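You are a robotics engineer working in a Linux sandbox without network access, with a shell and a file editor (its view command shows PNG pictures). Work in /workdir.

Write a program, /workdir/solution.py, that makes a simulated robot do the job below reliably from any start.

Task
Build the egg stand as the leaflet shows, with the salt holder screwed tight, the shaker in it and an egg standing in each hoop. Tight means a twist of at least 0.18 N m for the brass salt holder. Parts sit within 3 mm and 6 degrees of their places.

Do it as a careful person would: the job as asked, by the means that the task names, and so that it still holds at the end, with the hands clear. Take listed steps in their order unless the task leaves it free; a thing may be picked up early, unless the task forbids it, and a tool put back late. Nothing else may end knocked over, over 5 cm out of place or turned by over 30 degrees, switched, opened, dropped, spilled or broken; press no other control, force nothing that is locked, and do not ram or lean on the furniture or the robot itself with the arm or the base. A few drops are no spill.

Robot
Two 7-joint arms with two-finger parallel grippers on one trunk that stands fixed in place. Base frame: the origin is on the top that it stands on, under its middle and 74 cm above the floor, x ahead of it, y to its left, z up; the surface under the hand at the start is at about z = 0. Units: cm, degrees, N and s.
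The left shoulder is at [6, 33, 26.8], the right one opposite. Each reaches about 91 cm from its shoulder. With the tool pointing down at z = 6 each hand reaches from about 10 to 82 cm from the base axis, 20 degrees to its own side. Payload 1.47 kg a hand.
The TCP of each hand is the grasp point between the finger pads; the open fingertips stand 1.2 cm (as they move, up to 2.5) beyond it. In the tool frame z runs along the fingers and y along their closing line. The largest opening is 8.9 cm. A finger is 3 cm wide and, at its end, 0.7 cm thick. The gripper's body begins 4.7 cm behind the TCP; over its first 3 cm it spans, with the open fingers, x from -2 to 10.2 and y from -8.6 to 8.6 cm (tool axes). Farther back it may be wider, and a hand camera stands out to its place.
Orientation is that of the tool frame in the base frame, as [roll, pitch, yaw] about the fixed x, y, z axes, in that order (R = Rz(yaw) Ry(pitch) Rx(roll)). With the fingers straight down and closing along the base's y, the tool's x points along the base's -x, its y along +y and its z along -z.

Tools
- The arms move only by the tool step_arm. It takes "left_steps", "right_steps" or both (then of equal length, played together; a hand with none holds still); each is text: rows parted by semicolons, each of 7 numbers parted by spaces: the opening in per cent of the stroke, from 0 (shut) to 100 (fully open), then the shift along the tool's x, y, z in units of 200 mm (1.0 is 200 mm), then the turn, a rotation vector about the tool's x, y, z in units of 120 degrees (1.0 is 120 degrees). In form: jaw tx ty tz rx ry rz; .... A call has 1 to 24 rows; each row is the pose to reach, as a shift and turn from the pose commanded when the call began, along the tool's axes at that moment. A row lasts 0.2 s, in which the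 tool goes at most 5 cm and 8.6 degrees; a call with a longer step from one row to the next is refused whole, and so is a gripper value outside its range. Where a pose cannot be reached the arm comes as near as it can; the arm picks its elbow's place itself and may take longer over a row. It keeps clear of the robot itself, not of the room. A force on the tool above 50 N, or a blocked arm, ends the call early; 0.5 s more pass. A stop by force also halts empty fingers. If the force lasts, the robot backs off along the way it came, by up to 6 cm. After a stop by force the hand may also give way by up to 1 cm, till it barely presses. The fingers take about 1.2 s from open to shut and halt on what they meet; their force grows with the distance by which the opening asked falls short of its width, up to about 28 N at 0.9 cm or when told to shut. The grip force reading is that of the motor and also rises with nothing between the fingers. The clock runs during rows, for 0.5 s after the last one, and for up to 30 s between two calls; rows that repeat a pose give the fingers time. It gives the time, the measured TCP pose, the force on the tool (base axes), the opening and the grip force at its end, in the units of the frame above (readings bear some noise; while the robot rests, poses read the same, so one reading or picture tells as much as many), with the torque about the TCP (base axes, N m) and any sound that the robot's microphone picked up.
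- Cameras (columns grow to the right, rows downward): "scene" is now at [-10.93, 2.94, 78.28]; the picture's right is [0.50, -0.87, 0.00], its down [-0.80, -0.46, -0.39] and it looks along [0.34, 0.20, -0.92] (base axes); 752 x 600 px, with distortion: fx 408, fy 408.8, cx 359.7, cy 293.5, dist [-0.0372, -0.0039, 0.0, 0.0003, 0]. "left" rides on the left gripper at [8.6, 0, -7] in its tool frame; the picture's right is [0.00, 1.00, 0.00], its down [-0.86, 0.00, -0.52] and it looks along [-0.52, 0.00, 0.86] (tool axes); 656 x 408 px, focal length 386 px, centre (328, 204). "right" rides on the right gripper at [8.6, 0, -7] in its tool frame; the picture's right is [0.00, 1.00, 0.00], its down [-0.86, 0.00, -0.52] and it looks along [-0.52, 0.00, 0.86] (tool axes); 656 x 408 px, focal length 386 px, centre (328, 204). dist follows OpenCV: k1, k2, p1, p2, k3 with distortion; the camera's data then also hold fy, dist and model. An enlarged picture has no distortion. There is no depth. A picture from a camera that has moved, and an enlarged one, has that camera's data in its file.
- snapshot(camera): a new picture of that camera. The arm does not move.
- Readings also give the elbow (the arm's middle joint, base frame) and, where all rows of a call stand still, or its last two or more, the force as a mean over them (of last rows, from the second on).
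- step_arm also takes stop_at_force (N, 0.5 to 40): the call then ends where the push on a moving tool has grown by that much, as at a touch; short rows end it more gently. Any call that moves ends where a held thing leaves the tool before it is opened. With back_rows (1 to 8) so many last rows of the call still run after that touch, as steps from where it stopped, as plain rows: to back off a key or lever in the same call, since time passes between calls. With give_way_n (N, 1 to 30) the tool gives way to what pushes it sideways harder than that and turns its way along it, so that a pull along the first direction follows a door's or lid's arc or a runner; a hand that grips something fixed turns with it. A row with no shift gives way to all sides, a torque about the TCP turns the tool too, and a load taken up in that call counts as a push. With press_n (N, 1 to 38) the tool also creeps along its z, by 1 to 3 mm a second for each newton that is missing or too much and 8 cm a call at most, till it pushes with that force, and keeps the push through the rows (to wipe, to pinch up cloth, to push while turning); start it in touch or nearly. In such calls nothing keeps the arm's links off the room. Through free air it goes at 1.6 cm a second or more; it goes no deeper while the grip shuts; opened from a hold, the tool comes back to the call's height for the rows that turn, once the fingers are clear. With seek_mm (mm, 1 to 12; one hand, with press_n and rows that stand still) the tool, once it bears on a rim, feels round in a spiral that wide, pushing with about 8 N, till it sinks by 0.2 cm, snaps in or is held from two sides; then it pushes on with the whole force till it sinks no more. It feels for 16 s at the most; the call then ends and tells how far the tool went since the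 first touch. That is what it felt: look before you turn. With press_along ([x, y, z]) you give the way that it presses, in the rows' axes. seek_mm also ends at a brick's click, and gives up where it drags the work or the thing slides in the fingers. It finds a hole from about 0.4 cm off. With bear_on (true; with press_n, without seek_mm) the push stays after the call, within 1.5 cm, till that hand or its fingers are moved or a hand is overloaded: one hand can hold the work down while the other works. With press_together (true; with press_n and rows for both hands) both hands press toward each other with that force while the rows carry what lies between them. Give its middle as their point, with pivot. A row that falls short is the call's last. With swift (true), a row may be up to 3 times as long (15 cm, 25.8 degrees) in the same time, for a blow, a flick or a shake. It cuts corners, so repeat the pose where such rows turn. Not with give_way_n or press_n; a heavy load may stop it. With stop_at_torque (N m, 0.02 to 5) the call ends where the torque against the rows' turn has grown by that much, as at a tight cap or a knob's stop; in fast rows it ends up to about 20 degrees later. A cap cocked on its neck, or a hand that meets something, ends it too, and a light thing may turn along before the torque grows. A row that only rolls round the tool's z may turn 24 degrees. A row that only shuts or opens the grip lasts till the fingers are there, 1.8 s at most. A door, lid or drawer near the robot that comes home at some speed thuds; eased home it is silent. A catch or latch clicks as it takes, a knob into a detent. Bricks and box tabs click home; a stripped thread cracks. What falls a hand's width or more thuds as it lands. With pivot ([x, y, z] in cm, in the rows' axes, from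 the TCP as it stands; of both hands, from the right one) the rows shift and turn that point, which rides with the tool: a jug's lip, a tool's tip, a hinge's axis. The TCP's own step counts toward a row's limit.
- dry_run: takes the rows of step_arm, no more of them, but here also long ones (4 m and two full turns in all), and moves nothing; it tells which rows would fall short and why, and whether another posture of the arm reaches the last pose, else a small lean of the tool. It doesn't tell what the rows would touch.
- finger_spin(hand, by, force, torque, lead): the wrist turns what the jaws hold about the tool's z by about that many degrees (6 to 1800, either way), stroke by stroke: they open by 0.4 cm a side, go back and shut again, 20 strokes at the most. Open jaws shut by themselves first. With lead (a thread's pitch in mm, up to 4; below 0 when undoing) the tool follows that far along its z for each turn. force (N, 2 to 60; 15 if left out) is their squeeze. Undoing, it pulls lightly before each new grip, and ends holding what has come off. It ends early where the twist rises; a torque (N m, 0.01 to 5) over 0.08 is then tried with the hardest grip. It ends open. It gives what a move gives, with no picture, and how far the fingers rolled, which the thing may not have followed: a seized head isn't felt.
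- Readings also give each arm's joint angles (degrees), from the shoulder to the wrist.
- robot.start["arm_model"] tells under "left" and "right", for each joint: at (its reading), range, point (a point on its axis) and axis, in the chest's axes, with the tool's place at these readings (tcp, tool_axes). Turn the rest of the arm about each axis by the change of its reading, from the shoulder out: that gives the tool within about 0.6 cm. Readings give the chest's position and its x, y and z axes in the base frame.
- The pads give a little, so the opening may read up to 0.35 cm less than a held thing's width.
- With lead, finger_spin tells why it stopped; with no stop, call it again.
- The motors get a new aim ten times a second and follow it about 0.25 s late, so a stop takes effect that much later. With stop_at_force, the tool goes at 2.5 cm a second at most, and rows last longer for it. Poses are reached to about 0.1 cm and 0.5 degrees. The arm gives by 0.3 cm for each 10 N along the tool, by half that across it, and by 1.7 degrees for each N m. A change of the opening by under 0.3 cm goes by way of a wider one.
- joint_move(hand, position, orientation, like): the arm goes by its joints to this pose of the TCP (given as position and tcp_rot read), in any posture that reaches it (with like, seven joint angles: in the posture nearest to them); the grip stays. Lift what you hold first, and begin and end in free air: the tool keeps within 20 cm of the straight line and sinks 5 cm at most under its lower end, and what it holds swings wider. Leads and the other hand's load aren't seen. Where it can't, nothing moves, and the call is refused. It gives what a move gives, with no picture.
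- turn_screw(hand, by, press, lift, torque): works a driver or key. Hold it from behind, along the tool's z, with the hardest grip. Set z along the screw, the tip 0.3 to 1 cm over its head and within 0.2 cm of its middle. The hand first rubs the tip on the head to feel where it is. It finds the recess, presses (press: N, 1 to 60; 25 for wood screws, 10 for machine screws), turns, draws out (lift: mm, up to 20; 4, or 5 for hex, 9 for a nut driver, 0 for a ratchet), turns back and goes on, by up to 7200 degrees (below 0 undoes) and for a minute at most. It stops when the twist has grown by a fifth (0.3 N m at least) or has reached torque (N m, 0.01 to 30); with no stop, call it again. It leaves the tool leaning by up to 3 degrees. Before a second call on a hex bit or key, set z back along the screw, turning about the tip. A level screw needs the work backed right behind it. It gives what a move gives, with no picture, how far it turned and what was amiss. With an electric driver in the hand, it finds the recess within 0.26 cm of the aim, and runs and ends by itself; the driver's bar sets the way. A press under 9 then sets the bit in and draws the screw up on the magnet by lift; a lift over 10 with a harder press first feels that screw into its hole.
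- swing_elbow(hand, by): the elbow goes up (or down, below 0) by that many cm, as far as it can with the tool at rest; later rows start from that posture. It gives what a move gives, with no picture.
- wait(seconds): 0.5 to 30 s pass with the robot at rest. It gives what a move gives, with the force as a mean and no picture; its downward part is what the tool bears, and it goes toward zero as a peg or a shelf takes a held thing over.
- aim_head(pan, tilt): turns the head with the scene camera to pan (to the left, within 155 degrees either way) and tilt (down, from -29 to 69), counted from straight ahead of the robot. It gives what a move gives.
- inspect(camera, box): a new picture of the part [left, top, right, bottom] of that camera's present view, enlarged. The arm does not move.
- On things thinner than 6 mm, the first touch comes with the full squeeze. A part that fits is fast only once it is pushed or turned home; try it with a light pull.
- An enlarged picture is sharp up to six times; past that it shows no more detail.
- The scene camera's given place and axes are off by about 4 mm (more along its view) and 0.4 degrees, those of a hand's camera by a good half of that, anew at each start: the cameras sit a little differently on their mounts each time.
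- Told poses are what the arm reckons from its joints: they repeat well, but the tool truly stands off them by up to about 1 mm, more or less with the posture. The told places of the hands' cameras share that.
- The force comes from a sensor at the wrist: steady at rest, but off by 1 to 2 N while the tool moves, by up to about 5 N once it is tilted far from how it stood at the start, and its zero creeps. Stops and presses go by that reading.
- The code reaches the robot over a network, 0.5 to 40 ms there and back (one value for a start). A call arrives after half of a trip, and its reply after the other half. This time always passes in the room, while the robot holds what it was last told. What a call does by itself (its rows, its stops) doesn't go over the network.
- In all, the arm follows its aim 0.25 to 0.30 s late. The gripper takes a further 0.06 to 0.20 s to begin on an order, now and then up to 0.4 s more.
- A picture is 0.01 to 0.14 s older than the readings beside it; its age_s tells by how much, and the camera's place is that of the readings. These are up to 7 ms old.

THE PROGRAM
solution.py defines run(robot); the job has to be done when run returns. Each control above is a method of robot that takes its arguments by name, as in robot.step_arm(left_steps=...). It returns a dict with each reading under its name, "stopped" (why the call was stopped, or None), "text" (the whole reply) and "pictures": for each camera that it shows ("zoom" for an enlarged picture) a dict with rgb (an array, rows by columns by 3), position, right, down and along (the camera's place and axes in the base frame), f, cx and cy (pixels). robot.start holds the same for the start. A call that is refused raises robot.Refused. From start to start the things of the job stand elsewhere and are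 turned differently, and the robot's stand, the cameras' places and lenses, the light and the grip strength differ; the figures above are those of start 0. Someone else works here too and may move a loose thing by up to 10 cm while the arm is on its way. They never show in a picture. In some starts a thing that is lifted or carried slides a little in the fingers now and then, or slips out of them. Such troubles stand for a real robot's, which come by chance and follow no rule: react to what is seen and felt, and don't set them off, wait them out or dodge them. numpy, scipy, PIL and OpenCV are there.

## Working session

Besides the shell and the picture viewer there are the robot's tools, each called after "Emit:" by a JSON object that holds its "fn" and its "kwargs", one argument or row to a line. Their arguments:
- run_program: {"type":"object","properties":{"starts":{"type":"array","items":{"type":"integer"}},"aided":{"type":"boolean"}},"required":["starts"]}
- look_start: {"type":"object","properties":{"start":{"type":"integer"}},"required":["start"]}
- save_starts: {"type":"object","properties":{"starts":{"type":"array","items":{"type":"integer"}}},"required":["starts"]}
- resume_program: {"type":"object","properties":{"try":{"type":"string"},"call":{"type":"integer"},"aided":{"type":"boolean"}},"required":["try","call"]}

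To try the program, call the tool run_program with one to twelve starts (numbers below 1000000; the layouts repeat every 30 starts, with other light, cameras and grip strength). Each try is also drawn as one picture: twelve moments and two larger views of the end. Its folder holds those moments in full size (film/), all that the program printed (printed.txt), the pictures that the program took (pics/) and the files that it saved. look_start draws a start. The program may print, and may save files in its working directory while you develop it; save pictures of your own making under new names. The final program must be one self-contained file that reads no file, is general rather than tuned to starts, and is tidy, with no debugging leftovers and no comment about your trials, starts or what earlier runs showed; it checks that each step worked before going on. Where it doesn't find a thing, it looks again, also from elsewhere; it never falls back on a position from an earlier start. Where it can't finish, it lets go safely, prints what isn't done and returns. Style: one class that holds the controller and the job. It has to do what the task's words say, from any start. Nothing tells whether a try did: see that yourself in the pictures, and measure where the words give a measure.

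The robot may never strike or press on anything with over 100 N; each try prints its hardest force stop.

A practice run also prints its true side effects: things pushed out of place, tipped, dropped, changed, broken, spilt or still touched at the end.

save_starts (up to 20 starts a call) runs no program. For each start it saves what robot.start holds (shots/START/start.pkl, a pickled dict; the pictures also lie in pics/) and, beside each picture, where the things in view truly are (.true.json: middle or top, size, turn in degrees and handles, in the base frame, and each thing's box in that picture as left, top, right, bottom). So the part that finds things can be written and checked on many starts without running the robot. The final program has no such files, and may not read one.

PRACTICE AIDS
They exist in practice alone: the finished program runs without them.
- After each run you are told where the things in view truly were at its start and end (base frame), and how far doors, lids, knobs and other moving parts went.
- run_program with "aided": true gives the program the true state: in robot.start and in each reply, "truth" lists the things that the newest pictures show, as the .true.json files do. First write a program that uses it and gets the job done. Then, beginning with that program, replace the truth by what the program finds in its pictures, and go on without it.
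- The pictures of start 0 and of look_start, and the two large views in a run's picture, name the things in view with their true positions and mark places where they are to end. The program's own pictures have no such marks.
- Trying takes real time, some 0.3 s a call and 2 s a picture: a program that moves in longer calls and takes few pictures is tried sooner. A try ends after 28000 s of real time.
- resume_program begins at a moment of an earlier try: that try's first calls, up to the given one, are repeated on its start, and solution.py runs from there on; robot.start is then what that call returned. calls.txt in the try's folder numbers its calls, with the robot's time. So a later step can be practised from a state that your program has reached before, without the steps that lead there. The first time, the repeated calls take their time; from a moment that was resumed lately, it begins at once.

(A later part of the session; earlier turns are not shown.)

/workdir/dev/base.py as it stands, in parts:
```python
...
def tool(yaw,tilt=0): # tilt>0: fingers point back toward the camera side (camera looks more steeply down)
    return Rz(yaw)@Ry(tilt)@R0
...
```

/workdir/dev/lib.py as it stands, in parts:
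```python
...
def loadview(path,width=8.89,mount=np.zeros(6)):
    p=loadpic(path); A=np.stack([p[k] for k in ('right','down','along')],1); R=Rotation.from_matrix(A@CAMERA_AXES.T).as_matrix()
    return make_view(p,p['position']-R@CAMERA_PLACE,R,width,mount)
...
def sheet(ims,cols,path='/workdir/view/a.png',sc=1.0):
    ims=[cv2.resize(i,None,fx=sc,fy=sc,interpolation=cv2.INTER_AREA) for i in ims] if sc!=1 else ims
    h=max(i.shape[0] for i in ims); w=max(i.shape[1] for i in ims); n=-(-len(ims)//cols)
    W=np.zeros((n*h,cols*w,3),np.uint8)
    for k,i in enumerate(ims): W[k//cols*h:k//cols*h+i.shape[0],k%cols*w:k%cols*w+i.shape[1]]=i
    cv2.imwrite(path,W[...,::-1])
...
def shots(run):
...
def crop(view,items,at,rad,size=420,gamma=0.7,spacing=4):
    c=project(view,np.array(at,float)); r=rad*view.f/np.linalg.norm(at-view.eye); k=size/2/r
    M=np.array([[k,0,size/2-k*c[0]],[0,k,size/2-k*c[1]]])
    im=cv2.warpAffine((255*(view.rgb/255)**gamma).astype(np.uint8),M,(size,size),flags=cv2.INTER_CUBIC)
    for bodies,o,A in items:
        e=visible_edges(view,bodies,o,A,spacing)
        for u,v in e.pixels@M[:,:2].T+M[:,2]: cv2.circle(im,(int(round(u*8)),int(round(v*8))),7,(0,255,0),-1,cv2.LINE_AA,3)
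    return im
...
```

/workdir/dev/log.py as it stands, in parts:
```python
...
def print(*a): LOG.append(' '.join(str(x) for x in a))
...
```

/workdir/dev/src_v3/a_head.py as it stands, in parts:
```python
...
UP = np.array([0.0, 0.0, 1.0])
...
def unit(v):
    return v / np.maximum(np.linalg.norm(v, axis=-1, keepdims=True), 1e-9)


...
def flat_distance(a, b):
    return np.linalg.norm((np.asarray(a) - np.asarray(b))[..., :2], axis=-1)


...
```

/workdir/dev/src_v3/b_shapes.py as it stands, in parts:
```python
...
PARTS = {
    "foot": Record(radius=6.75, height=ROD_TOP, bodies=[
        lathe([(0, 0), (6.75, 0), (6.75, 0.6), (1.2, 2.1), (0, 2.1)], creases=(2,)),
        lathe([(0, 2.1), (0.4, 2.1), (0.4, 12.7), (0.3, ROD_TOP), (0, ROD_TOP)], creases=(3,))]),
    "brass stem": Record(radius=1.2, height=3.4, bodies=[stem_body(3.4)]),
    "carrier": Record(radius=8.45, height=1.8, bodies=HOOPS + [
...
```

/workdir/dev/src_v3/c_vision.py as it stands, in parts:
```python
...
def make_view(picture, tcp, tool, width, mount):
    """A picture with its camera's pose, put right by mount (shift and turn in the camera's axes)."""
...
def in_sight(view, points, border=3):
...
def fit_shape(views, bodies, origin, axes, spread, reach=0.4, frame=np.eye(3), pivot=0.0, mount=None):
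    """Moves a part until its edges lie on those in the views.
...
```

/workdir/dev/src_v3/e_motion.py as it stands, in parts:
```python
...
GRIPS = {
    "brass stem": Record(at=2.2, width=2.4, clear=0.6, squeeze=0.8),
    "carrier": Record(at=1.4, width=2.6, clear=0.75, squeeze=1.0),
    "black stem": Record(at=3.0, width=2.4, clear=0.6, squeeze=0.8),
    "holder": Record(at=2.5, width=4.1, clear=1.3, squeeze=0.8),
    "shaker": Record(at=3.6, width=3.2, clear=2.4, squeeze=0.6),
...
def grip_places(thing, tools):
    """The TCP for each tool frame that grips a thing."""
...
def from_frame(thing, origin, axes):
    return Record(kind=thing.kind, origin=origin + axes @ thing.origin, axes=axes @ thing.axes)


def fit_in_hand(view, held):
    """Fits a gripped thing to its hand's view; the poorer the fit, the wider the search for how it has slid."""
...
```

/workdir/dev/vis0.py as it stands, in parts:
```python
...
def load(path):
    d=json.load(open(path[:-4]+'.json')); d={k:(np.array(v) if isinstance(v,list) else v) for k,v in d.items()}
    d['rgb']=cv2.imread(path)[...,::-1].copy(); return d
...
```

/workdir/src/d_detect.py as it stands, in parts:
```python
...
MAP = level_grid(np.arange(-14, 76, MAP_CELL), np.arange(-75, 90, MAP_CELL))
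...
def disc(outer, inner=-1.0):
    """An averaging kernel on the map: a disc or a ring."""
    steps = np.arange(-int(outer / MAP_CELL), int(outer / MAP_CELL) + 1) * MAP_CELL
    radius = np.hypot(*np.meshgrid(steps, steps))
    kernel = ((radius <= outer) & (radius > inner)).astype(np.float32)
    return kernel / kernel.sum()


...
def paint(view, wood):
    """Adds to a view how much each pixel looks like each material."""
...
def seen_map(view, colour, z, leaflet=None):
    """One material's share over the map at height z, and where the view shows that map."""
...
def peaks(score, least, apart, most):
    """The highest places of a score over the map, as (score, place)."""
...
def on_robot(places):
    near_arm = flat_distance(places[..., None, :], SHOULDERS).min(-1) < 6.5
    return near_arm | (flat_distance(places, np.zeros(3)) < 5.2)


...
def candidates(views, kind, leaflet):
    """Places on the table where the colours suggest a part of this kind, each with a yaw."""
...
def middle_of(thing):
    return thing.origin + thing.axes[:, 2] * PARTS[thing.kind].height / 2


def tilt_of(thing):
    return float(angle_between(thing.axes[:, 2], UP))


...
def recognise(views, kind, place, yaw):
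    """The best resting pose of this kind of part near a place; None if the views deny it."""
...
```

View /workdir/view/a.png

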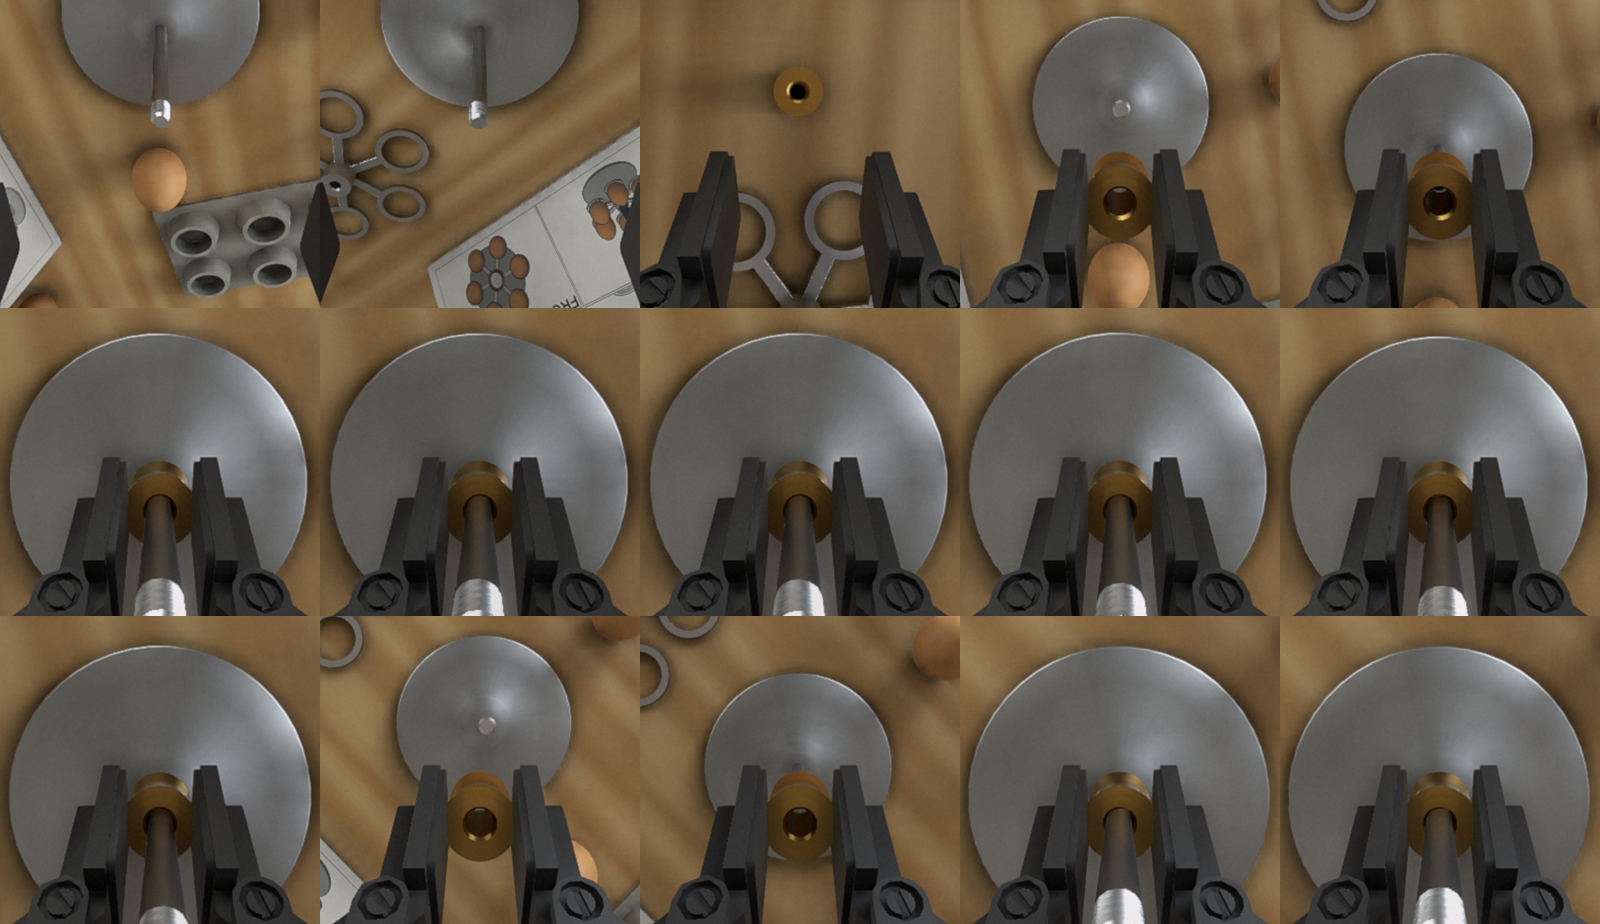

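```bash
cd /workdir && cat > dev/inhand3.py <<'EOF'
exec(open('/workdir/dev/lib.py').read())
C=pickle.load(open('/tmp/inhand.pkl','rb'))
def scan(v,h):
    out=[]
    for s in np.arange(-0.4,2.1,0.4):
        ray_=unit(middle_of(h)+h.axes[:,2]*PARTS[h.kind].height/2-v.eye)
        r=[]
        for way in (-UP,ray_):
            f=fit_shape([v],PARTS[h.kind].bodies,h.origin+s*way,h.axes,[0.2,0.15,0.15,0.7,2,0],0.3,v.tool,GRIPS[h.kind].at)
            r.append(f'{f[0][2]-h.origin[2]:+.2f}:{f[2]:.2f}')
        out.append('/'.join(r))
    return '  '.join(out)
for run,d,t in C:
    if (run,d['n']) in (('033_start355',83),('033_start355',120),('022_start236',56),('023_start265',53)):
        v=make_view(d['pic'],d['tcp'],d['tool'],d['width'],d['mount']); h=from_frame(Record(**d['held']),v.tcp,v.tool)
        print(run,'true',t['centre'][2]-middle_of(h)[2]); print('  ',scan(v,h))
for n in ('070','075','111','116'):
    v=loadview(f'runs/032_start357/pics/{n}_left.png',2.12)
    h=Record(kind='brass stem',axes=np.eye(3),origin=v.tcp*1.0); g=grip_places(Record(kind='brass stem',axes=np.eye(3),origin=np.zeros(3)),v.tool[None])[0]
    h.origin=v.tcp-g
    f=fit_in_hand(v,h); print(n,g,'fit',f[0]-h.origin,f[2]); print('  ',scan(v,h))
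EOF
python3 dev/inhand3.py
```

```text
022_start236 true -0.2582422788656409
   +0.24:0.82/+0.23:0.85  +0.03:0.84/+0.03:0.84  -0.42:0.73/-0.35:0.91  -0.82:0.66/-0.60:0.88  -1.18:0.23/-1.14:0.75  -1.59:0.33/-1.51:0.76  -1.99:0.35/-1.88:0.63
023_start265 true 0.01146923645995912
   +0.34:0.86/+0.33:0.88  +0.08:0.71/+0.08:0.71  -0.41:0.68/-0.36:0.56  -0.83:0.65/-0.77:0.57  -1.17:0.32/-1.16:0.66  -1.58:0.23/-1.52:0.67  -1.98:0.34/-1.89:0.68
033_start355 true -0.48306434024652134
   +0.38:0.64/+0.37:0.65  -0.05:0.63/-0.05:0.63  -0.48:0.82/-0.48:0.82  -0.70:0.95/-0.68:0.95  -1.19:0.66/-1.11:0.77  -1.60:0.63/-1.46:0.78  -1.98:0.25/-1.93:0.25
033_start355 true -0.791546318255218
   +0.38:0.56/+0.36:0.56  -0.11:0.73/-0.11:0.73  -0.46:0.89/-0.45:0.88  -0.80:0.83/-0.79:0.88  -1.22:0.68/-0.99:0.86  -1.60:0.33/-1.51:0.65  -2.02:0.43/-1.88:0.67
070 [0.196 0.721 3.558] fit [ 0.008  0.303 -1.959] 0.8382353186607361
   +0.39:0.39/+0.36:0.41  -0.04:0.50/-0.04:0.50  -0.42:0.57/-0.39:0.54  -0.84:0.58/-0.78:0.63  -1.28:0.68/-1.19:0.76  -1.64:0.83/-1.51:0.73  -2.06:0.88/-2.00:0.90
075 [0.2   0.742 3.56 ] fit [-0.023  0.189 -1.58 ] 0.9014084339141846
   +0.39:0.50/+0.35:0.45  -0.02:0.49/-0.02:0.49  -0.43:0.57/-0.39:0.61  -0.84:0.65/-0.77:0.68  -1.34:0.82/-1.15:0.76  -1.65:0.90/-1.53:0.77  -1.92:0.85/-2.00:0.84
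111 [0.543 0.541 3.56 ] fit [ 0.156  0.285 -1.342] 0.857796847820282
   +0.38:0.45/+0.35:0.57  -0.04:0.60/-0.04:0.60  -0.39:0.40/-0.41:0.52  -0.87:0.68/-0.76:0.60  -1.27:0.84/-1.23:0.83  -1.57:0.79/-1.67:0.84  -2.00:0.25/-1.90:0.94
116 [0.555 0.55  3.561] fit [ 0.108  0.259 -1.277] 0.8428571224212646
   +0.36:0.55/+0.34:0.59  -0.03:0.59/-0.03:0.59  -0.42:0.54/-0.37:0.61  -0.88:0.75/-0.77:0.64  -1.26:0.85/-1.23:0.82  -1.58:0.74/-1.59:0.79  -2.00:0.27/-1.89:0.88
```

```bash
cd /workdir && rm -f view/a.png && grep -n "noted\|LOOK\|PICK\|Setback\|SIGHT\|STUDY" runs/031_start180/log.txt | sed -n 14,40p | cut -c1-260; cat > dev/v180.py <<'EOF'
exec(open('/workdir/dev/lib.py').read())
S=shots('031_start180')
at=np.array([8.1,3.3,1.1]); ims=[]
for v in S:
    if 207<v.d.n<265 and in_sight(v,at[None])[0]:
        im=crop(v,[],at,9,size=300); cv2.putText(im,f'{v.d.n} {v.d.by} {v.eye.round(0)}',(2,14),0,0.42,(255,255,255)); ims.append(im)
sheet(ims[:15],5)
EOF
python3 dev/v180.py; grep -n "def robot_columns" -A14 src/e_motion.py
```

```text
87:PICK carrier [24.35 -8.99 -0.07] right cost 2.9 tilt -8 yaw -152 q [ 50. -14.   0. 151.   4.  51.  19.] cpu 0.3 call 140
113:PICK black stem [ 6.38 10.62  0.  ] right cost 1.9 tilt 15 yaw 30 q [  48.   12.   35.  122.    6.   57. -130.] cpu 1.4 call 169
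122:Setback: the black stem slipped out of the fingers.
124:LOOK AGAIN [ 8.04 11.44  7.93] call 181
127:noted egg -1,19 0.91 | egg 7,45 0.86 | shake 11,-2 0.86 | egg 20,21 0.84 | egg 11,20 0.84 | black 13,6 0.82 t90 | egg 10,53 0.77 | egg 25,51 0.76 | holde 10,-12 0.74 | black 14,41 0.68 t90
128:PICK black stem [10.96  6.3   1.18] right cost 4.9 tilt 0 yaw -179 q [ 79.  -2.   0. 141.   0.  41.  78.] cpu 0.2 call 187
129:STUDY black stem [13.13  6.33  0.96] tilt 89.7 err [ 0.03  0.13 -0.14] truetilt 90 score 0.76
130:PICK black stem [15.43  6.39  0.95] right cost 4.6 tilt 0 yaw -179 q [ 79.  -2.   0. 141.   0.  41.  77.] cpu 0.2 call 194
141:LOOK DROP black stem [13.84  6.3  11.76] stand [24.42  9.71]
143:Setback: the black stem slipped out of the fingers.
144:LOOK AGAIN [10.76  6.38 10.25] call 207
147:noted egg -1,19 0.91 | egg 7,45 0.86 | egg 20,21 0.84 | egg 11,20 0.82 | egg 10,53 0.77 | egg 25,51 0.76 | shake 11,-2 0.74 | holde 10,-12 0.74 | black 14,41 0.68 t90
148:PICK black stem [12.1  40.33  1.2 ] left cost 7.5 tilt 30 yaw 30 q [-106.  -62.   70.  157.   37.   90.  131.] cpu 0.1 call 215
149:Setback: the black stem is not where it was seen.
150:LOOK AGAIN [14.1  41.47  1.2 ] call 224
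151:noted egg -1,19 0.91 | egg 11,52 0.89 | egg 20,21 0.84 | egg 7,45 0.84 | egg 11,20 0.82 | egg 25,51 0.76 | shake 11,-2 0.74 | holde 10,-12 0.74
153:noted egg -1,19 0.91 | shake 11,-2 0.88 | egg 10,53 0.87 | egg 7,45 0.80 | holde 10,-12 0.75 | egg 20,21 0.74 | egg 25,51 0.72 | egg 10,20 0.64 | black 29,35 0.35
154:PICK black stem [29.08 34.7  -0.01] right cost 1.2 tilt 0 yaw -234 q [ 63.  70.  35.  28. -33.  86. 132.] cpu 0.9 call 257
158:SIGHT refuted black stem [29.08 34.7   2.29] tilt 0.0 err [20.98 31.4   1.19] truetilt 90
159:Setback: the black stem is not where it was seen.
160:LOOK AGAIN [29.08 34.7   2.29] call 268
161:noted egg -1,19 0.91 | shake 11,-2 0.88 | egg 10,53 0.87 | egg 7,45 0.80 | holde 10,-12 0.75 | egg 20,21 0.74 | egg 25,51 0.72 | egg 10,20 0.64
164:noted shake 11,-2 0.89 | egg -1,19 0.88 | egg 21,21 0.85 | egg 7,45 0.78 | holde 10,-12 0.78 | egg 10,53 0.77 | egg 11,20 0.77 | egg 25,51 0.77 | black 22,42 0.40
165:PICK black stem [21.82 41.56 -0.  ] right cost 2.5 tilt 30 yaw -37 q [ 67.  62.   0.  45.  31.  69. -87.] cpu 0.9 call 302
172:SIGHT refuted black stem [21.82 41.56  2.3 ] tilt 0.0 err [13.72 38.26  1.2 ] truetilt 90
173:Setback: the right arm finds no way out.
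174:PICK black stem [21.82 41.56 -0.  ] right cost 2.5 tilt 30 yaw -37 q [ 67.  62.   0.  45.  31.  69. -87.] cpu 1.2 call 314
124:def robot_columns():
125-    """The mast that carries the scene camera, and the arms' bases with the room that the robot keeps round them."""
126-    mast = [column((0.0, 0.0), 5.0, 4.8), column((0.0, 0.0), 4.6, 7.5), column((0.0, 0.0), 3.6, 12.0),
127-            column((5.0, 0.0), 3.2, 12.0, 9.0), column((6.8, 1.3), 1.7, 12.0, 9.0), column((6.8, -1.3), 1.7, 12.0, 9.0),
128-            column((-7.5, 0.0), 4.5, 14.0, 8.5)]
129-    mast += [column((1.0 - 0.155 * z, 0.0), 3.2, z + 8, z) for z in range(12, 70, 8)]
130-    bases = [column(place + [x, 0, 0], *shape) for place in SHOULDERS
131-             for x, *shape in ((0.0, 6.4, 1.5), (-0.3, 6.4, 22.0), (1.7, 6.9, 12.8, -1.0, 6.9), (-7.0, 3.8, 8.0))]
132-    return mast + bases
133-
134-
135-def thing_columns(thing):
136-    part, z = PARTS[thing.kind], thing.origin[2]
137-    if thing.kind == "foot":
138-        steps = ((6.75, 1.0), (5.2, 1.6), (3.2, 2.2), (0.4, ROD_TOP))
```

View /workdir/view/a.png

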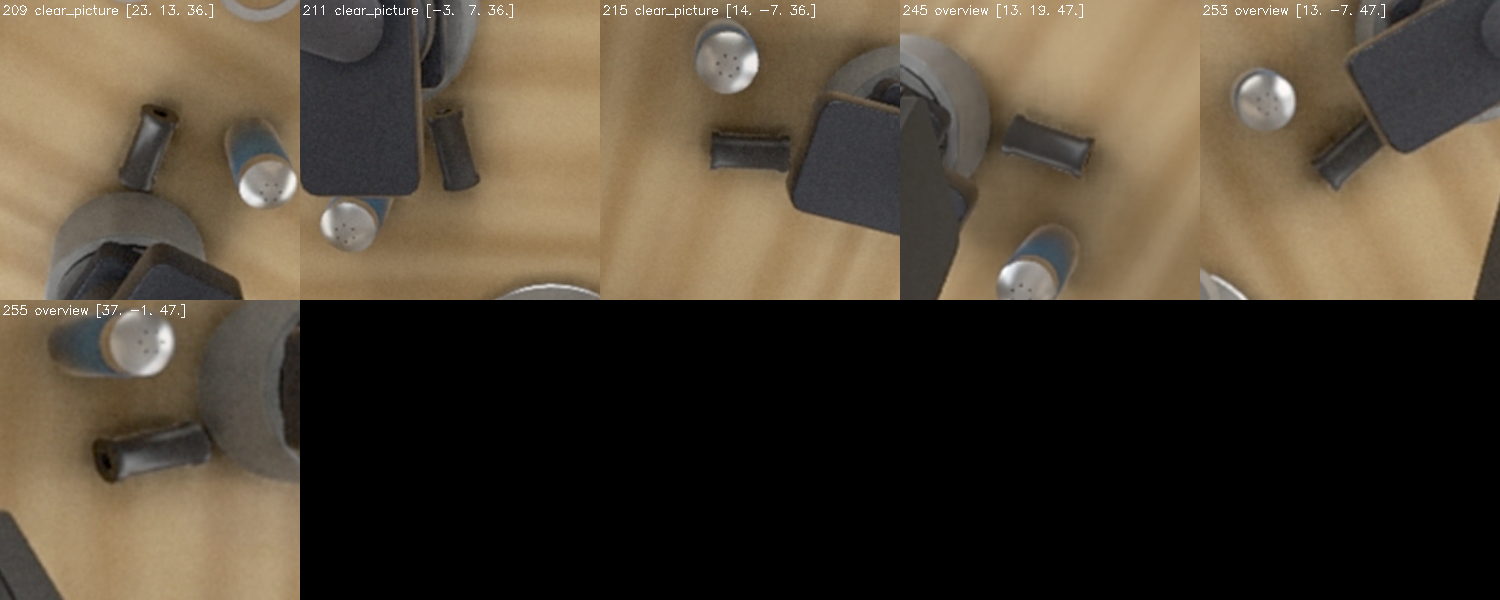

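```bash
cd /workdir && rm -f view/a.png && cat > dev/v180.py <<'EOF'
exec(open('/workdir/dev/lib.py').read())
S=shots('031_start180')
wood={v.d.hand:v.d.wood for v in S if v.d.wood is not None}
leaf=Record(**[v.d.leaflet for v in S if v.d.leaflet][0])
at=np.array([8.1,3.3,1.1]); ims=[]
for lo,hi in ((207,216),(235,258)):
    V=[v for v in S if lo<v.d.n<hi]
    for v in V: paint(v,wood[v.d.hand])
    print([p[:2].round(0).tolist() for p,_ in candidates(V,'black stem',leaf)])
    r=recognise(V,'black stem',at*[1,1,0],0.); print(r and (middle_of(r),tilt_of(r),r.score,r.support))
    for v in V:
        if in_sight(v,at[None])[0]:
            part=PARTS['black stem']; share, valid = seen_map(v, 'dark', part.height / 2, leaf)
            score = (cv2.filter2D(share, -1, disc(0.9 * part.radius))- cv2.filter2D(share, -1, disc(2 * part.radius + 0.8, 1.4 * part.radius + 0.4)))
            print(v.d.n, (score*(flat_distance(MAP,at)<2)).max(), [(round(s,2),p[:2].round(0).tolist()) for s,p in peaks(score * valid * ~on_robot(MAP), 0.3, part.radius, 8)])
            w=Record(**{**vars(v),'rgb':np.repeat((255*v.colours['dark']).astype(np.uint8)[...,None],3,2)})
            ims.append(crop(w,[],at,9,size=250,gamma=1))
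sheet(ims[:15],6)
EOF
python3 dev/v180.py
```

```text
[[22.0, 34.0], [9.0, 3.0], [2.0, 18.0], [0.0, 17.0], [6.0, 4.0], [28.0, 41.0], [9.0, 4.0], [-5.0, -18.0]]
(array([8.172, 3.33 , 1.208]), 90.00000000041723, 0.5157373204293662, 0.6355258226394653)
209 0.75563365 [(0.81, [2.0, 18.0]), (0.76, [6.0, 4.0]), (0.67, [-12.0, -1.0]), (0.65, [11.0, 4.0]), (0.59, [12.0, -1.0]), (0.53, [-8.0, -6.0]), (0.53, [2.0, -6.0]), (0.44, [-5.0, 2.0])]
211 0.70930886 [(0.93, [22.0, 34.0]), (0.75, [28.0, 41.0]), (0.71, [9.0, 4.0]), (0.68, [-5.0, -18.0]), (0.59, [10.0, -4.0]), (0.56, [-6.0, 0.0]), (0.56, [10.0, -0.0]), (0.51, [15.0, 34.0])]
215 0.8511232 [(0.85, [9.0, 3.0]), (0.79, [0.0, 17.0]), (0.66, [22.0, 34.0]), (0.64, [14.0, 30.0]), (0.59, [12.0, 17.0]), (0.54, [4.0, 5.0]), (0.5, [-14.0, -1.0]), (0.48, [-14.0, 7.0])]
[[28.0, 42.0], [15.0, 42.0], [28.0, 35.0], [22.0, 42.0], [22.0, 34.0], [2.0, 19.0], [9.0, 3.0], [6.0, 3.0]]
(array([8.005, 3.141, 1.205]), 89.9999999997768, 0.3654343994700746, 0.6286594867706299)
245 0.724496 [(0.97, [28.0, 42.0]), (0.96, [28.0, 35.0]), (0.92, [22.0, 34.0]), (0.92, [15.0, 42.0]), (0.91, [22.0, 42.0]), (0.72, [6.0, 4.0]), (0.65, [-5.0, -1.0]), (0.63, [16.0, 34.0])]
253 0.84849805 [(0.85, [9.0, 3.0]), (0.74, [28.0, -41.0]), (0.54, [4.0, 4.0]), (0.48, [-14.0, 7.0]), (0.43, [-12.0, -2.0]), (0.39, [22.0, -32.0]), (0.38, [-11.0, 6.0]), (0.35, [-4.0, 4.0])]
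255 0.77857727 [(0.78, [6.0, 3.0]), (0.75, [10.0, 3.0]), (0.72, [13.0, -2.0]), (0.49, [5.0, -3.0]), (0.45, [1.0, 17.0]), (0.44, [68.0, -24.0]), (0.41, [13.0, -12.0]), (0.34, [30.0, 13.0])]
```

View /workdir/view/a.png

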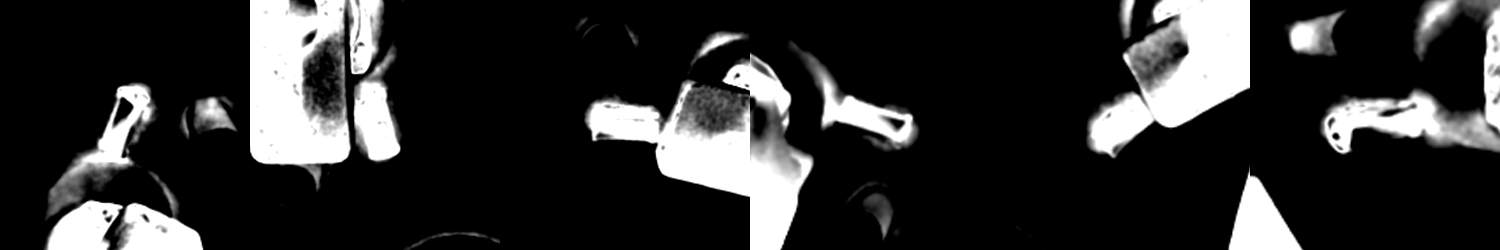

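```bash
cd /workdir && sed -n 100,250p src/e_motion.py; sed -n 283,320p src/e_motion.py; grep -n "noted\|LOOK\|PICK\|Setback\|SIGHT\|STUDY" runs/031_start198/log.txt | tail -32 | head -14 | cut -c1-230; cat dev/plan_sim.py
```

```text
    centres = tcp[:, None] + balls[:, :3] @ tool.transpose(0, 2, 1)
    return np.concatenate([centres, np.broadcast_to(balls[:, 3:], centres.shape[:2] + (1,))], -1)


def link_balls(points):
    """Balls that cover an arm from the shoulder (the first) to the wrist (the last)."""
    shoulder, upper, elbow, wrist = (points[:, j] for j in (1, 2, 3, 5))
    chain = [(shoulder, 9.5), (0.6 * shoulder + 0.4 * upper, 7.0), (0.3 * shoulder + 0.7 * upper, 6.5), (elbow, 9.5)]
    chain += [(elbow + t * (wrist - elbow), 7.5) for t in (0.25, 0.5, 0.75)] + [(wrist, 7.0)]
    return np.stack([np.concatenate([p, np.full((len(p), 1), r)], 1) for p, r in chain], 1)


def gap_between(a, b):
    """Least distance between two sets of balls, for each pose."""
    apart = np.linalg.norm(a[:, :, None, :3] - b[:, None, :, :3], axis=-1)
    return (apart - a[:, :, None, 3] - b[:, None, :, 3]).min((1, 2))


# ---------------------------------------------------------------- what stands in the way

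def column(place, radius, top, bottom=-5.0, rounding=0.0):
    return (place[0], place[1], radius, bottom, top, rounding)


def robot_columns():
    """The mast that carries the scene camera, and the arms' bases with the room that the robot keeps round them."""
    mast = [column((0.0, 0.0), 5.0, 4.8), column((0.0, 0.0), 4.6, 7.5), column((0.0, 0.0), 3.6, 12.0),
            column((5.0, 0.0), 3.2, 12.0, 9.0), column((6.8, 1.3), 1.7, 12.0, 9.0), column((6.8, -1.3), 1.7, 12.0, 9.0),
            column((-7.5, 0.0), 4.5, 14.0, 8.5)]
    mast += [column((1.0 - 0.155 * z, 0.0), 3.2, z + 8, z) for z in range(12, 70, 8)]
    bases = [column(place + [x, 0, 0], *shape) for place in SHOULDERS
             for x, *shape in ((0.0, 6.4, 1.5), (-0.3, 6.4, 22.0), (1.7, 6.9, 12.8, -1.0, 6.9), (-7.0, 3.8, 8.0))]
    return mast + bases


def thing_columns(thing):
    part, z = PARTS[thing.kind], thing.origin[2]
    if thing.kind == "foot":
        steps = ((6.75, 1.0), (5.2, 1.6), (3.2, 2.2), (0.4, ROD_TOP))
        return [column(thing.origin, radius, z + top) for radius, top in steps]
    if thing.kind == "carrier":
        hoops = thing.origin + HOOP_PLACES @ thing.axes.T
        return [column(thing.origin, 1.3, z + part.height)] + [column(p, HOOP_OUTER, p[2] + HOOP_HEIGHT) for p in hoops]
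    if thing.kind == "egg":
        return [column(p, r, p[2] + r, rounding=r) for *p, r in thing_balls(thing)]
    if tilt_of(thing) < 10.0:
        return [column(thing.origin, part.radius, z + part.height)]
    return [column(p, r, p[2] + r, rounding=r / 2) for *p, r in thing_balls(thing)]


def thing_balls(thing):
    """Balls that about cover a part."""
    part = PARTS[thing.kind]
    if thing.kind == "carrier":
        balls = [(*place, HOOP_OUTER) for place in HOOP_PLACES] + [(0, 0, 0.9, 1.6)]
    elif thing.kind == "egg":
        balls = [(0, 0, 2.3, 2.25), (0, 0, 3.85, 1.85)]
    else:
        balls = [(0, 0, t * part.height, 1.1 * part.radius) for t in (0.2, 0.5, 0.8)]
    return placed(np.array(balls, float), thing.origin[None], thing.axes[None])[0]


def column_gap(balls, columns):
    """Least distance from the balls of each pose to upright, rounded cylinders."""
    least = np.full(len(balls), 99.0)
    low, high = (balls[..., :3] - balls[..., 3:]).min((0, 1)) - 4, (balls[..., :3] + balls[..., 3:]).max((0, 1)) + 4
    for x, y, radius, bottom, top, rounding in columns:
        if top < low[2] or not (low[0] - radius < x < high[0] + radius and low[1] - radius < y < high[1] + radius):
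            continue
        out = np.hypot(balls[..., 0] - x, balls[..., 1] - y) - radius + rounding
        over = np.maximum(balls[..., 2] - top, bottom - balls[..., 2]) + rounding
        gap = np.hypot(out.clip(0), over.clip(0)) + np.minimum(np.maximum(out, over), 0) - rounding
        least = np.minimum(least, (gap - balls[..., 3]).min(1))
    return least


def leaflet_gap(balls, leaflet):
    """Least distance from the balls of each pose to the leaflet, a wedge behind its lower front edge."""
    back, side, z = np.moveaxis((balls[..., :3] - leaflet.origin) @ leaflet.axes, -1, 0)
    face = (z * LEAFLET_LEAN - back * LEAFLET_HEIGHT) / math.hypot(LEAFLET_LEAN, LEAFLET_HEIGHT)
    section = np.maximum(np.maximum(face, -back), np.maximum(z - LEAFLET_HEIGHT, back - LEAFLET_DEPTH))
    beside = np.abs(side) - LEAFLET_WIDTH / 2
    gap = np.hypot(section.clip(0), beside.clip(0)) + np.minimum(np.maximum(section, beside), 0)
    return (gap - balls[..., 3]).min(1)


# ---------------------------------------------------------------- grips

# at: the grip's height on the part; width: the part's there; clear: how far the fingers stay above its
# underside; squeeze: by how much the opening asked falls short of the width.
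GRIPS = {
    "brass stem": Record(at=2.2, width=2.4, clear=0.6, squeeze=0.8),
    "carrier": Record(at=1.4, width=2.6, clear=0.75, squeeze=1.0),
    "black stem": Record(at=3.0, width=2.4, clear=0.6, squeeze=0.8),
    "holder": Record(at=2.5, width=4.1, clear=1.3, squeeze=0.8),
    "shaker": Record(at=3.6, width=3.2, clear=2.4, squeeze=0.6),
    "egg": Record(at=2.65, width=4.4, clear=1.3, squeeze=0.45),
}
OVERLAP, PAD_HALF, RELEASE = 1.0, 1.6, 0.7
OPENINGS = ((1.6, 0.0), (0.8, 1.5))     # how much wider than a part the fingers may come in, and at what cost
TILTS = (-30.0, -15.0, 0.0, 15.0, 30.0, 45.0, 60.0)
SHUT, SHOVE = 0.3, 7.0                  # the fingers' opening for a push, and how far a thing is pushed


def grip_frames(thing):
    """The tool frames in which the fingers can close on a thing."""
    axis = thing.axes[:, 2]
    yaws, tilts = bearing(axis) + np.arange(0.0, 360.0, 15.0), TILTS
    if thing.kind == "carrier":
        yaws, tilts = bearing(thing.axes[:, 0]) + np.arange(30.0, 360.0, 60.0), (-8.0, 0.0, 8.0)
    tools = tool_axes(*(a.ravel() for a in np.meshgrid(yaws, tilts)))
    return tools[np.abs(tools[:, :, 1] @ axis) < (0.4 if thing.kind == "egg" else 0.15)]


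def grip_places(thing, tools):
    """The TCP for each tool frame that grips a thing."""
    grip, axis = GRIPS[thing.kind], thing.axes[:, 2]
    ends = thing.origin + grip.at * axis + OVERLAP * tools[:, :, 2]
    for way, least in ((axis, axis @ thing.origin + grip.clear), (UP, 0.25)):
        lowest = ends @ way - PAD_HALF * np.abs(tools[:, :, 0] @ way)
        ends = ends + (least - lowest).clip(0)[:, None] * way
    return ends - fingertip(grip.width) * tools[:, :, 2]


def approach_paths(tcps, tools, rise=6.5):
    """Ways in to grips: along the fingers, and the last bit straight down."""
    near, back = tcps + 1.5 * UP, tools[:, :, 2] * (rise / np.minimum(tools[:, 2:, 2], -0.7))
    return np.stack([near + back, near + back * 2 / 3, near + back / 3, near, tcps], 1)


def shove_paths(thing, ways):
    """Paths on which the shut fingers push a thing along some ways: paths, tool frames and the number of each way."""
    index, yaws, tilts = (a.ravel() for a in np.meshgrid(np.arange(len(ways)), np.arange(0.0, 360.0, 30.0), TILTS))
    tools, ways, middle = tool_axes(bearing(ways[index]) + yaws, tilts), ways[index], middle_of(thing)
    ends, balls = middle + OVERLAP * tools[:, :, 2], thing_balls(thing)
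    ends += (0.3 + PAD_HALF * np.abs(tools[:, 2, 0]) - ends[:, 2]).clip(0)[:, None] * UP
    behind = (balls[:, 3] - ways @ (balls[:, :3] - middle).T).max(1) + 2.0 + np.abs(np.sum(ways * tools[:, :, 0], 1))
    starts = ends - fingertip(SHUT) * tools[:, :, 2] - behind[:, None] * ways
    pushes = starts[:, None] + np.linspace(0.0, SHOVE + 1.0, 6)[1:, None] * ways[:, None]
    clear = gap_between(placed(hand_balls(SHUT), starts, tools), balls[None]) > 0.5
    return np.concatenate([approach_paths(starts, tools), pushes], 1)[clear], tools[clear], index[clear]


def in_frame(thing, origin, axes):
    """A thing's pose as seen from a frame."""
    return Record(kind=thing.kind, origin=axes.T @ (thing.origin - origin), axes=axes.T @ thing.axes)


def from_frame(thing, origin, axes):
    return Record(kind=thing.kind, origin=origin + axes @ thing.origin, axes=axes @ thing.axes)


def upright_frames(held, yaw):
    """The tool frames that hold a gripped thing upright."""
    level = tool_axes(yaw)
    tool = shortest_turn(level @ held.axes[:, 2], UP) @ level
    return turn(np.arange(0.0, 360.0, 15.0)[:, None] * UP) @ tool


def steepness(held):
    """The angle between a gripped thing's axis and the way back along the fingers."""
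    return float(angle_between(held.axes[:, 2], -UP))


def can_stand(held):
    """Whether a gripped thing can be stood on the table with the hand clear of it."""
    return steepness(held) < 65.0


def bearing_frame(held, seat):
    """The frame on which a gripped thing will rest on a seat: its own, or on the table perhaps one on its side."""
    if seat.spot is not None or can_stand(held):
        return held
    up = unit(np.cross(held.axes[:, 2], np.cross(held.axes[:, 2], UP + [1e-3, 0.0, 0.0])))
    return Record(kind=held.kind, origin=middle_of(held) - PARTS[held.kind].radius * up, axes=shortest_turn(UP, up))


def on_rod(thing, stand):
    return flat_distance(thing.origin, stand.origin) < 0.8 and 1.5 < thing.origin[2] < ROD_TOP


def grip_suits(held):
    """Whether a part can go on the stand in this grip; the holder must lie along the axis that the wrist turns."""
    if held.kind == "holder":
        return steepness(held) < 3.5 and flat_distance(held.origin, np.zeros(3)) < 0.3
    return steepness(held) < 100.0
186:noted egg 28,34 0.90 | egg 27,-6 0.89 | egg 19,-11 0.89 | egg 26,10 0.89 t93 | egg 49,34 0.86 | egg 15,18 0.84 | shake 34,5 0.48 t90
187:Setback: the shaker can't be taken where it was seen.
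188:LOOK AGAIN [33.89  5.5   1.59] call 277
191:noted egg 28,34 0.90 | egg 27,-6 0.89 | egg 19,-11 0.89 | egg 26,10 0.88 t93 | egg 49,34 0.86 | egg 15,18 0.84
193:noted egg 27,-6 0.92 | egg 26,10 0.92 t93 | egg 28,34 0.91 | egg 19,-11 0.90 | egg 15,18 0.84 | egg 49,34 0.82 | shake 34,6 0.42 t90
194:Setback: the shaker can't be taken where it was seen.
195:LOOK AGAIN [33.91  5.56  1.56] call 300
198:noted egg 28,34 0.91 | egg 19,-11 0.90 | egg 26,10 0.85 t93 | egg 27,-6 0.84 | egg 15,18 0.84 | egg 49,34 0.82
200:noted egg 28,34 0.91 | egg 27,-6 0.91 | egg 19,-11 0.90 | egg 26,10 0.89 t93 | egg 15,18 0.87 | egg 49,34 0.81
202:noted egg 28,34 0.89 | egg 27,-6 0.89 | egg 19,-11 0.88 | egg 26,10 0.87 t93 | egg 49,34 0.84 | egg 15,18 0.82 | shake 11,31 0.40 t90
203:Setback: the shaker was not to be seen.
204:Setback: the shaker can't be taken where it was seen.
205:LOOK AGAIN [10.88 30.99  1.6 ] call 351
211:noted egg 15,18 0.89 | egg 28,34 0.89 | egg 27,-6 0.89 | egg 19,-11 0.88 | egg 26,10 0.87 t93 | egg 49,34 0.84
exec(open('dev/plan_test.py').read().split("if __name__")[0])
class Sim(EggStandBuilder):
    def travel(s,arm,goal,tcp,tool):
        way=s.find_way(arm,goal)
        if way is None: s.out.append('noway'); return False
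        arm.parked=False; s.put_at(arm,goal); return True
    def put_at(s,arm,q):
        tcp,tool,_,_=forward(arm.chain,q); s.now[arm.name+'_joint angles']=np.array(q); s.now[arm.name+'_position']=tcp[0]; s.now[arm.name+'_tcp_rot']=Rotation.from_matrix(tool[0]).as_euler('xyz',degrees=True)
    def survey(s): pass
def simulate(s,T,seed):
    b=setup(s,T); b.__class__=Sim; b.out=out=[]; rng=np.random.default_rng(seed*100+s)
    for a in b.arms: a.rest=b.now[a.name+'_joint angles']; a.parked=True; b.put_at(a,a.rest)
    if seed:
        for _ in range(200):
            p=b.stand.origin+rng.uniform(5,10)*heading(rng.uniform(0,360))
            if all(flat_distance(p,t.origin)>7.5+PARTS[t.kind].radius for t in b.loose) and b.to_clutter[map_cell(p)]>7.5 and leaflet_gap(np.array([[[*p[:2],0.,7.5]]]),b.leaflet)[0]>0: b.stand.origin=p; break
    out.append(f'foot {b.stand.origin[0]:.0f},{b.stand.origin[1]:.0f}')
    for k in SPOTS:
        tries=0; b.detours=0
        while b.wanted(k) and any(t.kind==k for t in b.loose):
            tries+=1
            if tries>12: out.append('STUCK'); return out
            try: p=b.choose(k)
            except RuntimeError: out.append(f'{k[:5]}:NONE'); return out
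            arm=p.arm; b.park(b.other(arm)); b.now[arm.name+'_width']=p.opening
            if not b.travel(arm,p.posture,p.path[0],p.tool): b.shunned.append((arm.name,p.path[-1],p.tool)); continue
            arm.held=p.held; b.loose=[t for t in b.loose if t is not p.thing]; b.now[arm.name+'_width']=GRIPS[k].width
            way=b.carry(arm,b.seats(k)) if grip_suits(p.held) else None
            out.append(f'{k[:3]}{arm.name[0].upper()}{p.cost:.1f}')
            if way is None:
                way=b.carry(arm,b.table_seats(k)); out[-1]+='VIA'; b.detours+=1
                if way is None: out.append('NOROOM'); return out
                b.loose.append(Record(kind=k,origin=way[0].place,axes=p.thing.axes,score=1.0,studied=False))
            else: b.fitted.append(Record(kind=k,origin=way[0].spot,axes=np.eye(3))); tries=0; b.detours=0
            arm.held=None
    return out
seeds=[int(a) for a in sys.argv[1].split(',')]; only=[int(a) for a in sys.argv[2:]]
for s,T in layouts():
    if only and s not in only: continue
    for seed in seeds:
        t0=time.time(); o=simulate(s,T,seed); print(s,seed,f'{time.time()-t0:.0f}s',' '.join(o),flush=True)
```

```bash
cd /workdir && cat dev/holder_sim.py; cat dev/plan_test.py | head -40; sed -n 72,100p src/e_motion.py; grep -n "^stand" runs/031_start198/log.txt | tail -1 | cut -c1-200
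```

```text
exec(open('dev/plan_sim.py').read().split("def simulate")[0])
def case(s,T,i):
    rng=np.random.default_rng(100*s+i); b=setup(s,T); b.__class__=Sim; b.out=[]
    for a in b.arms: a.rest=b.now[a.name+'_joint angles']; a.parked=True; b.put_at(a,a.rest)
    kind='holder'
    for k in list(SPOTS)[:3]:
        b.loose=[t for t in b.loose if t.kind!=k]; b.fitted.append(Record(kind=k,origin=SPOTS[k][0],axes=np.eye(3)))
    mine=[t for t in b.loose if t.kind==kind]
    if not mine: return
    b.loose=[t for t in b.loose if t.kind!=kind]
    for _ in range(200):
        p=(mine[0].origin+rng.normal(0,4,3))*[1,1,0]; P=resting_poses(kind,p,0.); t=P[rng.choice([1,1,2,2,-1])]
        t=Record(kind=kind,axes=(A:=turn(rng.uniform(0,360)*UP)@t.axes),origin=middle_of(t)-A[:,2]*1.8,score=1.0,studied=True)
        cols=[column((0,0),5,4.8)]+[column(q,6.4,1.5) for q in SHOULDERS]+[c for o in b.things() for c in thing_columns(o)]; B=thing_balls(t)[None]
        if column_gap(B,cols)[0]>-0.1 and b.to_clutter[map_cell(p)]>2 and leaflet_gap(B,b.leaflet)[0]>0 and p[0]>-8: break
    b.loose.append(t); out=b.out; out.append(f'{p[0]:.0f},{p[1]:.0f} t{tilt_of(t):.0f}'); t0=time.process_time()
    for _ in range(9):
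        try: p=b.choose(kind)
        except RuntimeError: out.append('NONE'); break
        arm=p.arm; b.park(b.other(arm)); b.now[arm.name+'_width']=p.opening
        if not b.travel(arm,p.posture,p.path[0],p.tool): b.shunned.append((arm.name,p.path[-1],p.tool)); continue
        if p.held is None: p.thing.origin=p.thing.origin+SHOVE*unit(p.path[-1]-p.path[4]); out.append(f'shove{p.cost:.0f}'); continue
        arm.held=p.held; b.loose=[t for t in b.loose if t is not p.thing]; b.now[arm.name+'_width']=4.1
        if grip_suits(p.held) and b.carry(arm,b.seats(kind)): out.append(f'DONE{p.cost:.0f}'); break
        way=b.carry(arm,b.table_seats(kind)); b.detours+=1
        if way is None: out.append('NOROOM'); break
        t=from_frame(arm.held,way[1][-1],b.pose(arm)[1]); arm.held=None; out.append(f'{"stand" if tilt_of(t)<20 else "lay"}{p.cost:.0f}')
        b.loose.append(Record(**vars(t),score=1.0,studied=True))
    print(s,i,' '.join(out),f'{time.process_time()-t0:.0f}s',flush=True)
for s,T in layouts():
    if s%2==int(sys.argv[1]):
        for i in range(int(sys.argv[2])): case(s,T,i)
exec(open('dev/lib.py').read())
exec(compile(''.join(open(f).read() for f in sorted(glob.glob('src/[g-z]_*.py'))),'job','exec'))
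import time
def layouts():
    if not os.path.exists('/tmp/layouts.pkl'): pickle.dump(list(layouts_()),open('/tmp/layouts.pkl','wb'))
    return pickle.load(open('/tmp/layouts.pkl','rb'))
def layouts_():
    S={s%30:T for s,vs,T,d in surveys()}
    for f in sorted(glob.glob('/workdir/runs/*/shots.pkl')):
        n=int(f.split('start')[-1].split('/')[0])%30
        if n in S: continue
        T=[]
        for d in pickle.load(open(f,'rb'))[:13]:
            for t in d['truth'] or []:
                if not any(u['name']==t['name'] and flat_distance(u['centre'],t['centre'])<1 for u in T): T.append(t)
        if T: S[n]=T
    for s in range(30):
        T=S.get(s)
        if T is None:
            T=[]
            for f in glob.glob(f'shots/{s}/pics/*.true.json'):
                d=json.load(open(f)); d=d if isinstance(d,list) else d['things']
                for t in d:
                    if not any(u['name']==t['name'] and flat_distance(u['centre'],t['centre'])<1 for u in T): T.append(t)
        yield s,T
def setup(s,T):
    st=pickle.load(open(f'shots/{s}/start.pkl','rb')); b=EggStandBuilder(Record(start=st))
    th=[Record(**vars(thing_from(t)),score=1.0,studied=False) for t in T if t['name'] in NAMES]; b.stand=[t for t in th if t.kind=='foot'][0]; b.loose=[t for t in th if t.kind!='foot']
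    L=[t for t in T if t['name']=='egg stand leaflet'][0]; b.leaflet=Record(origin=np.array([*L['centre'][:2],0])-9.65*heading(L['yaw']+90.),axes=turn((L['yaw']+90.)*UP))
    b.to_tall[:]=50
    cl=np.zeros(MAP.shape[:2],bool)
    for t in T:
        if t['name'] not in NAMES and 'leaflet' not in t['name']:
            q=(MAP-t['centre'])@turn(t['yaw']*UP); cl|=(abs(q[...,0])<t['size'][0]/2)&(abs(q[...,1])<t['size'][1]/2)
    b.to_clutter=MAP_CELL*ndimage.distance_transform_edt(~cl)
    for a in b.arms:
        sd=SIDE[a.name]; q,_=postures_for(a.chain,np.array([[21.,sd*75,40]]),tool_axes(np.array([-20.*sd])),0); b.now[a.name+'_joint angles']=q[0]; b.now[a.name+'_width']=8.89
    return b
if __name__=='__main__':
  only=[int(a) for a in sys.argv[1:]]
    """How far the last joint can still turn the tool about its z, the way that tightens."""
    last = postures[..., 6]
    return chain.high[6] - last if chain.axes[6] @ chain.tool[:, 2] > 0 else last - chain.low[6]


# Balls (x, y, z, radius in the tool frame) that cover the gripper's body, its camera and the box opposite.
BODY_BALLS = np.array(
    [(x, y, -6.2, 1.6) for x in (-0.7, 1.2) for y in (-3.8, -1.3, 1.3, 3.8)]
    + [(0.2, y, -9.3, 3.1) for y in (-2.4, 0.0, 2.4)] + [(0.0, y, -12.8, 3.9) for y in (-1.3, 1.3)]
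    + [(0.0, 0.0, -17.5, 4.6), (0.0, 0.0, -22.5, 5.0), (0.0, -4.8, -15.5, 1.5)]
    + [(9.1, 0.0, -8.0, 2.0), (7.0, 0.0, -9.8, 1.1), (5.2, 0.0, -11.0, 1.1)]
    + [(-4.6, y, z, 1.75) for y in (-1.1, 1.1) for z in (-9.3, -11.2)])


def hand_balls(width):
    """Balls that cover the whole hand at this opening."""
    tip, gap = fingertip(width), width / 2
    balls = []
    for side in (1, -1):
        balls += [(x, side * (gap + 0.35), tip - z, 0.37) for x in (-1.25, 0, 1.25) for z in (0.37, 1.2, 2.3, 3.5)]
        balls += [(x, side * (gap + 0.75), tip - z, 0.68) for x in (-0.3, 0.3) for z in (1.55, 2.6)]
        balls += [(x, side * (gap + 1.0), tip - 4.5, 1.1) for x in (-0.6, 0.6)]
        balls += [(0, side * (gap + 2.6), tip - 6.0, 1.1), (0, side * (gap + 3.6), tip - 7.4, 1.4)]
    return np.concatenate([balls, BODY_BALLS])


def placed(balls, tcp, tool):
    """Balls given in the tool frame, for each of many tool poses."""
    centres = tcp[:, None] + balls[:, :3] @ tool.transpose(0, 2, 1)
240:stand foot [39.3  -1.51  6.41] tilt 0.0 err [ 0.1  -0.01 -0.09] truetilt 0 yaw 22.8 True [('egg stand', 0, 6.0), ('egg carri', 0, 143.0)]
```

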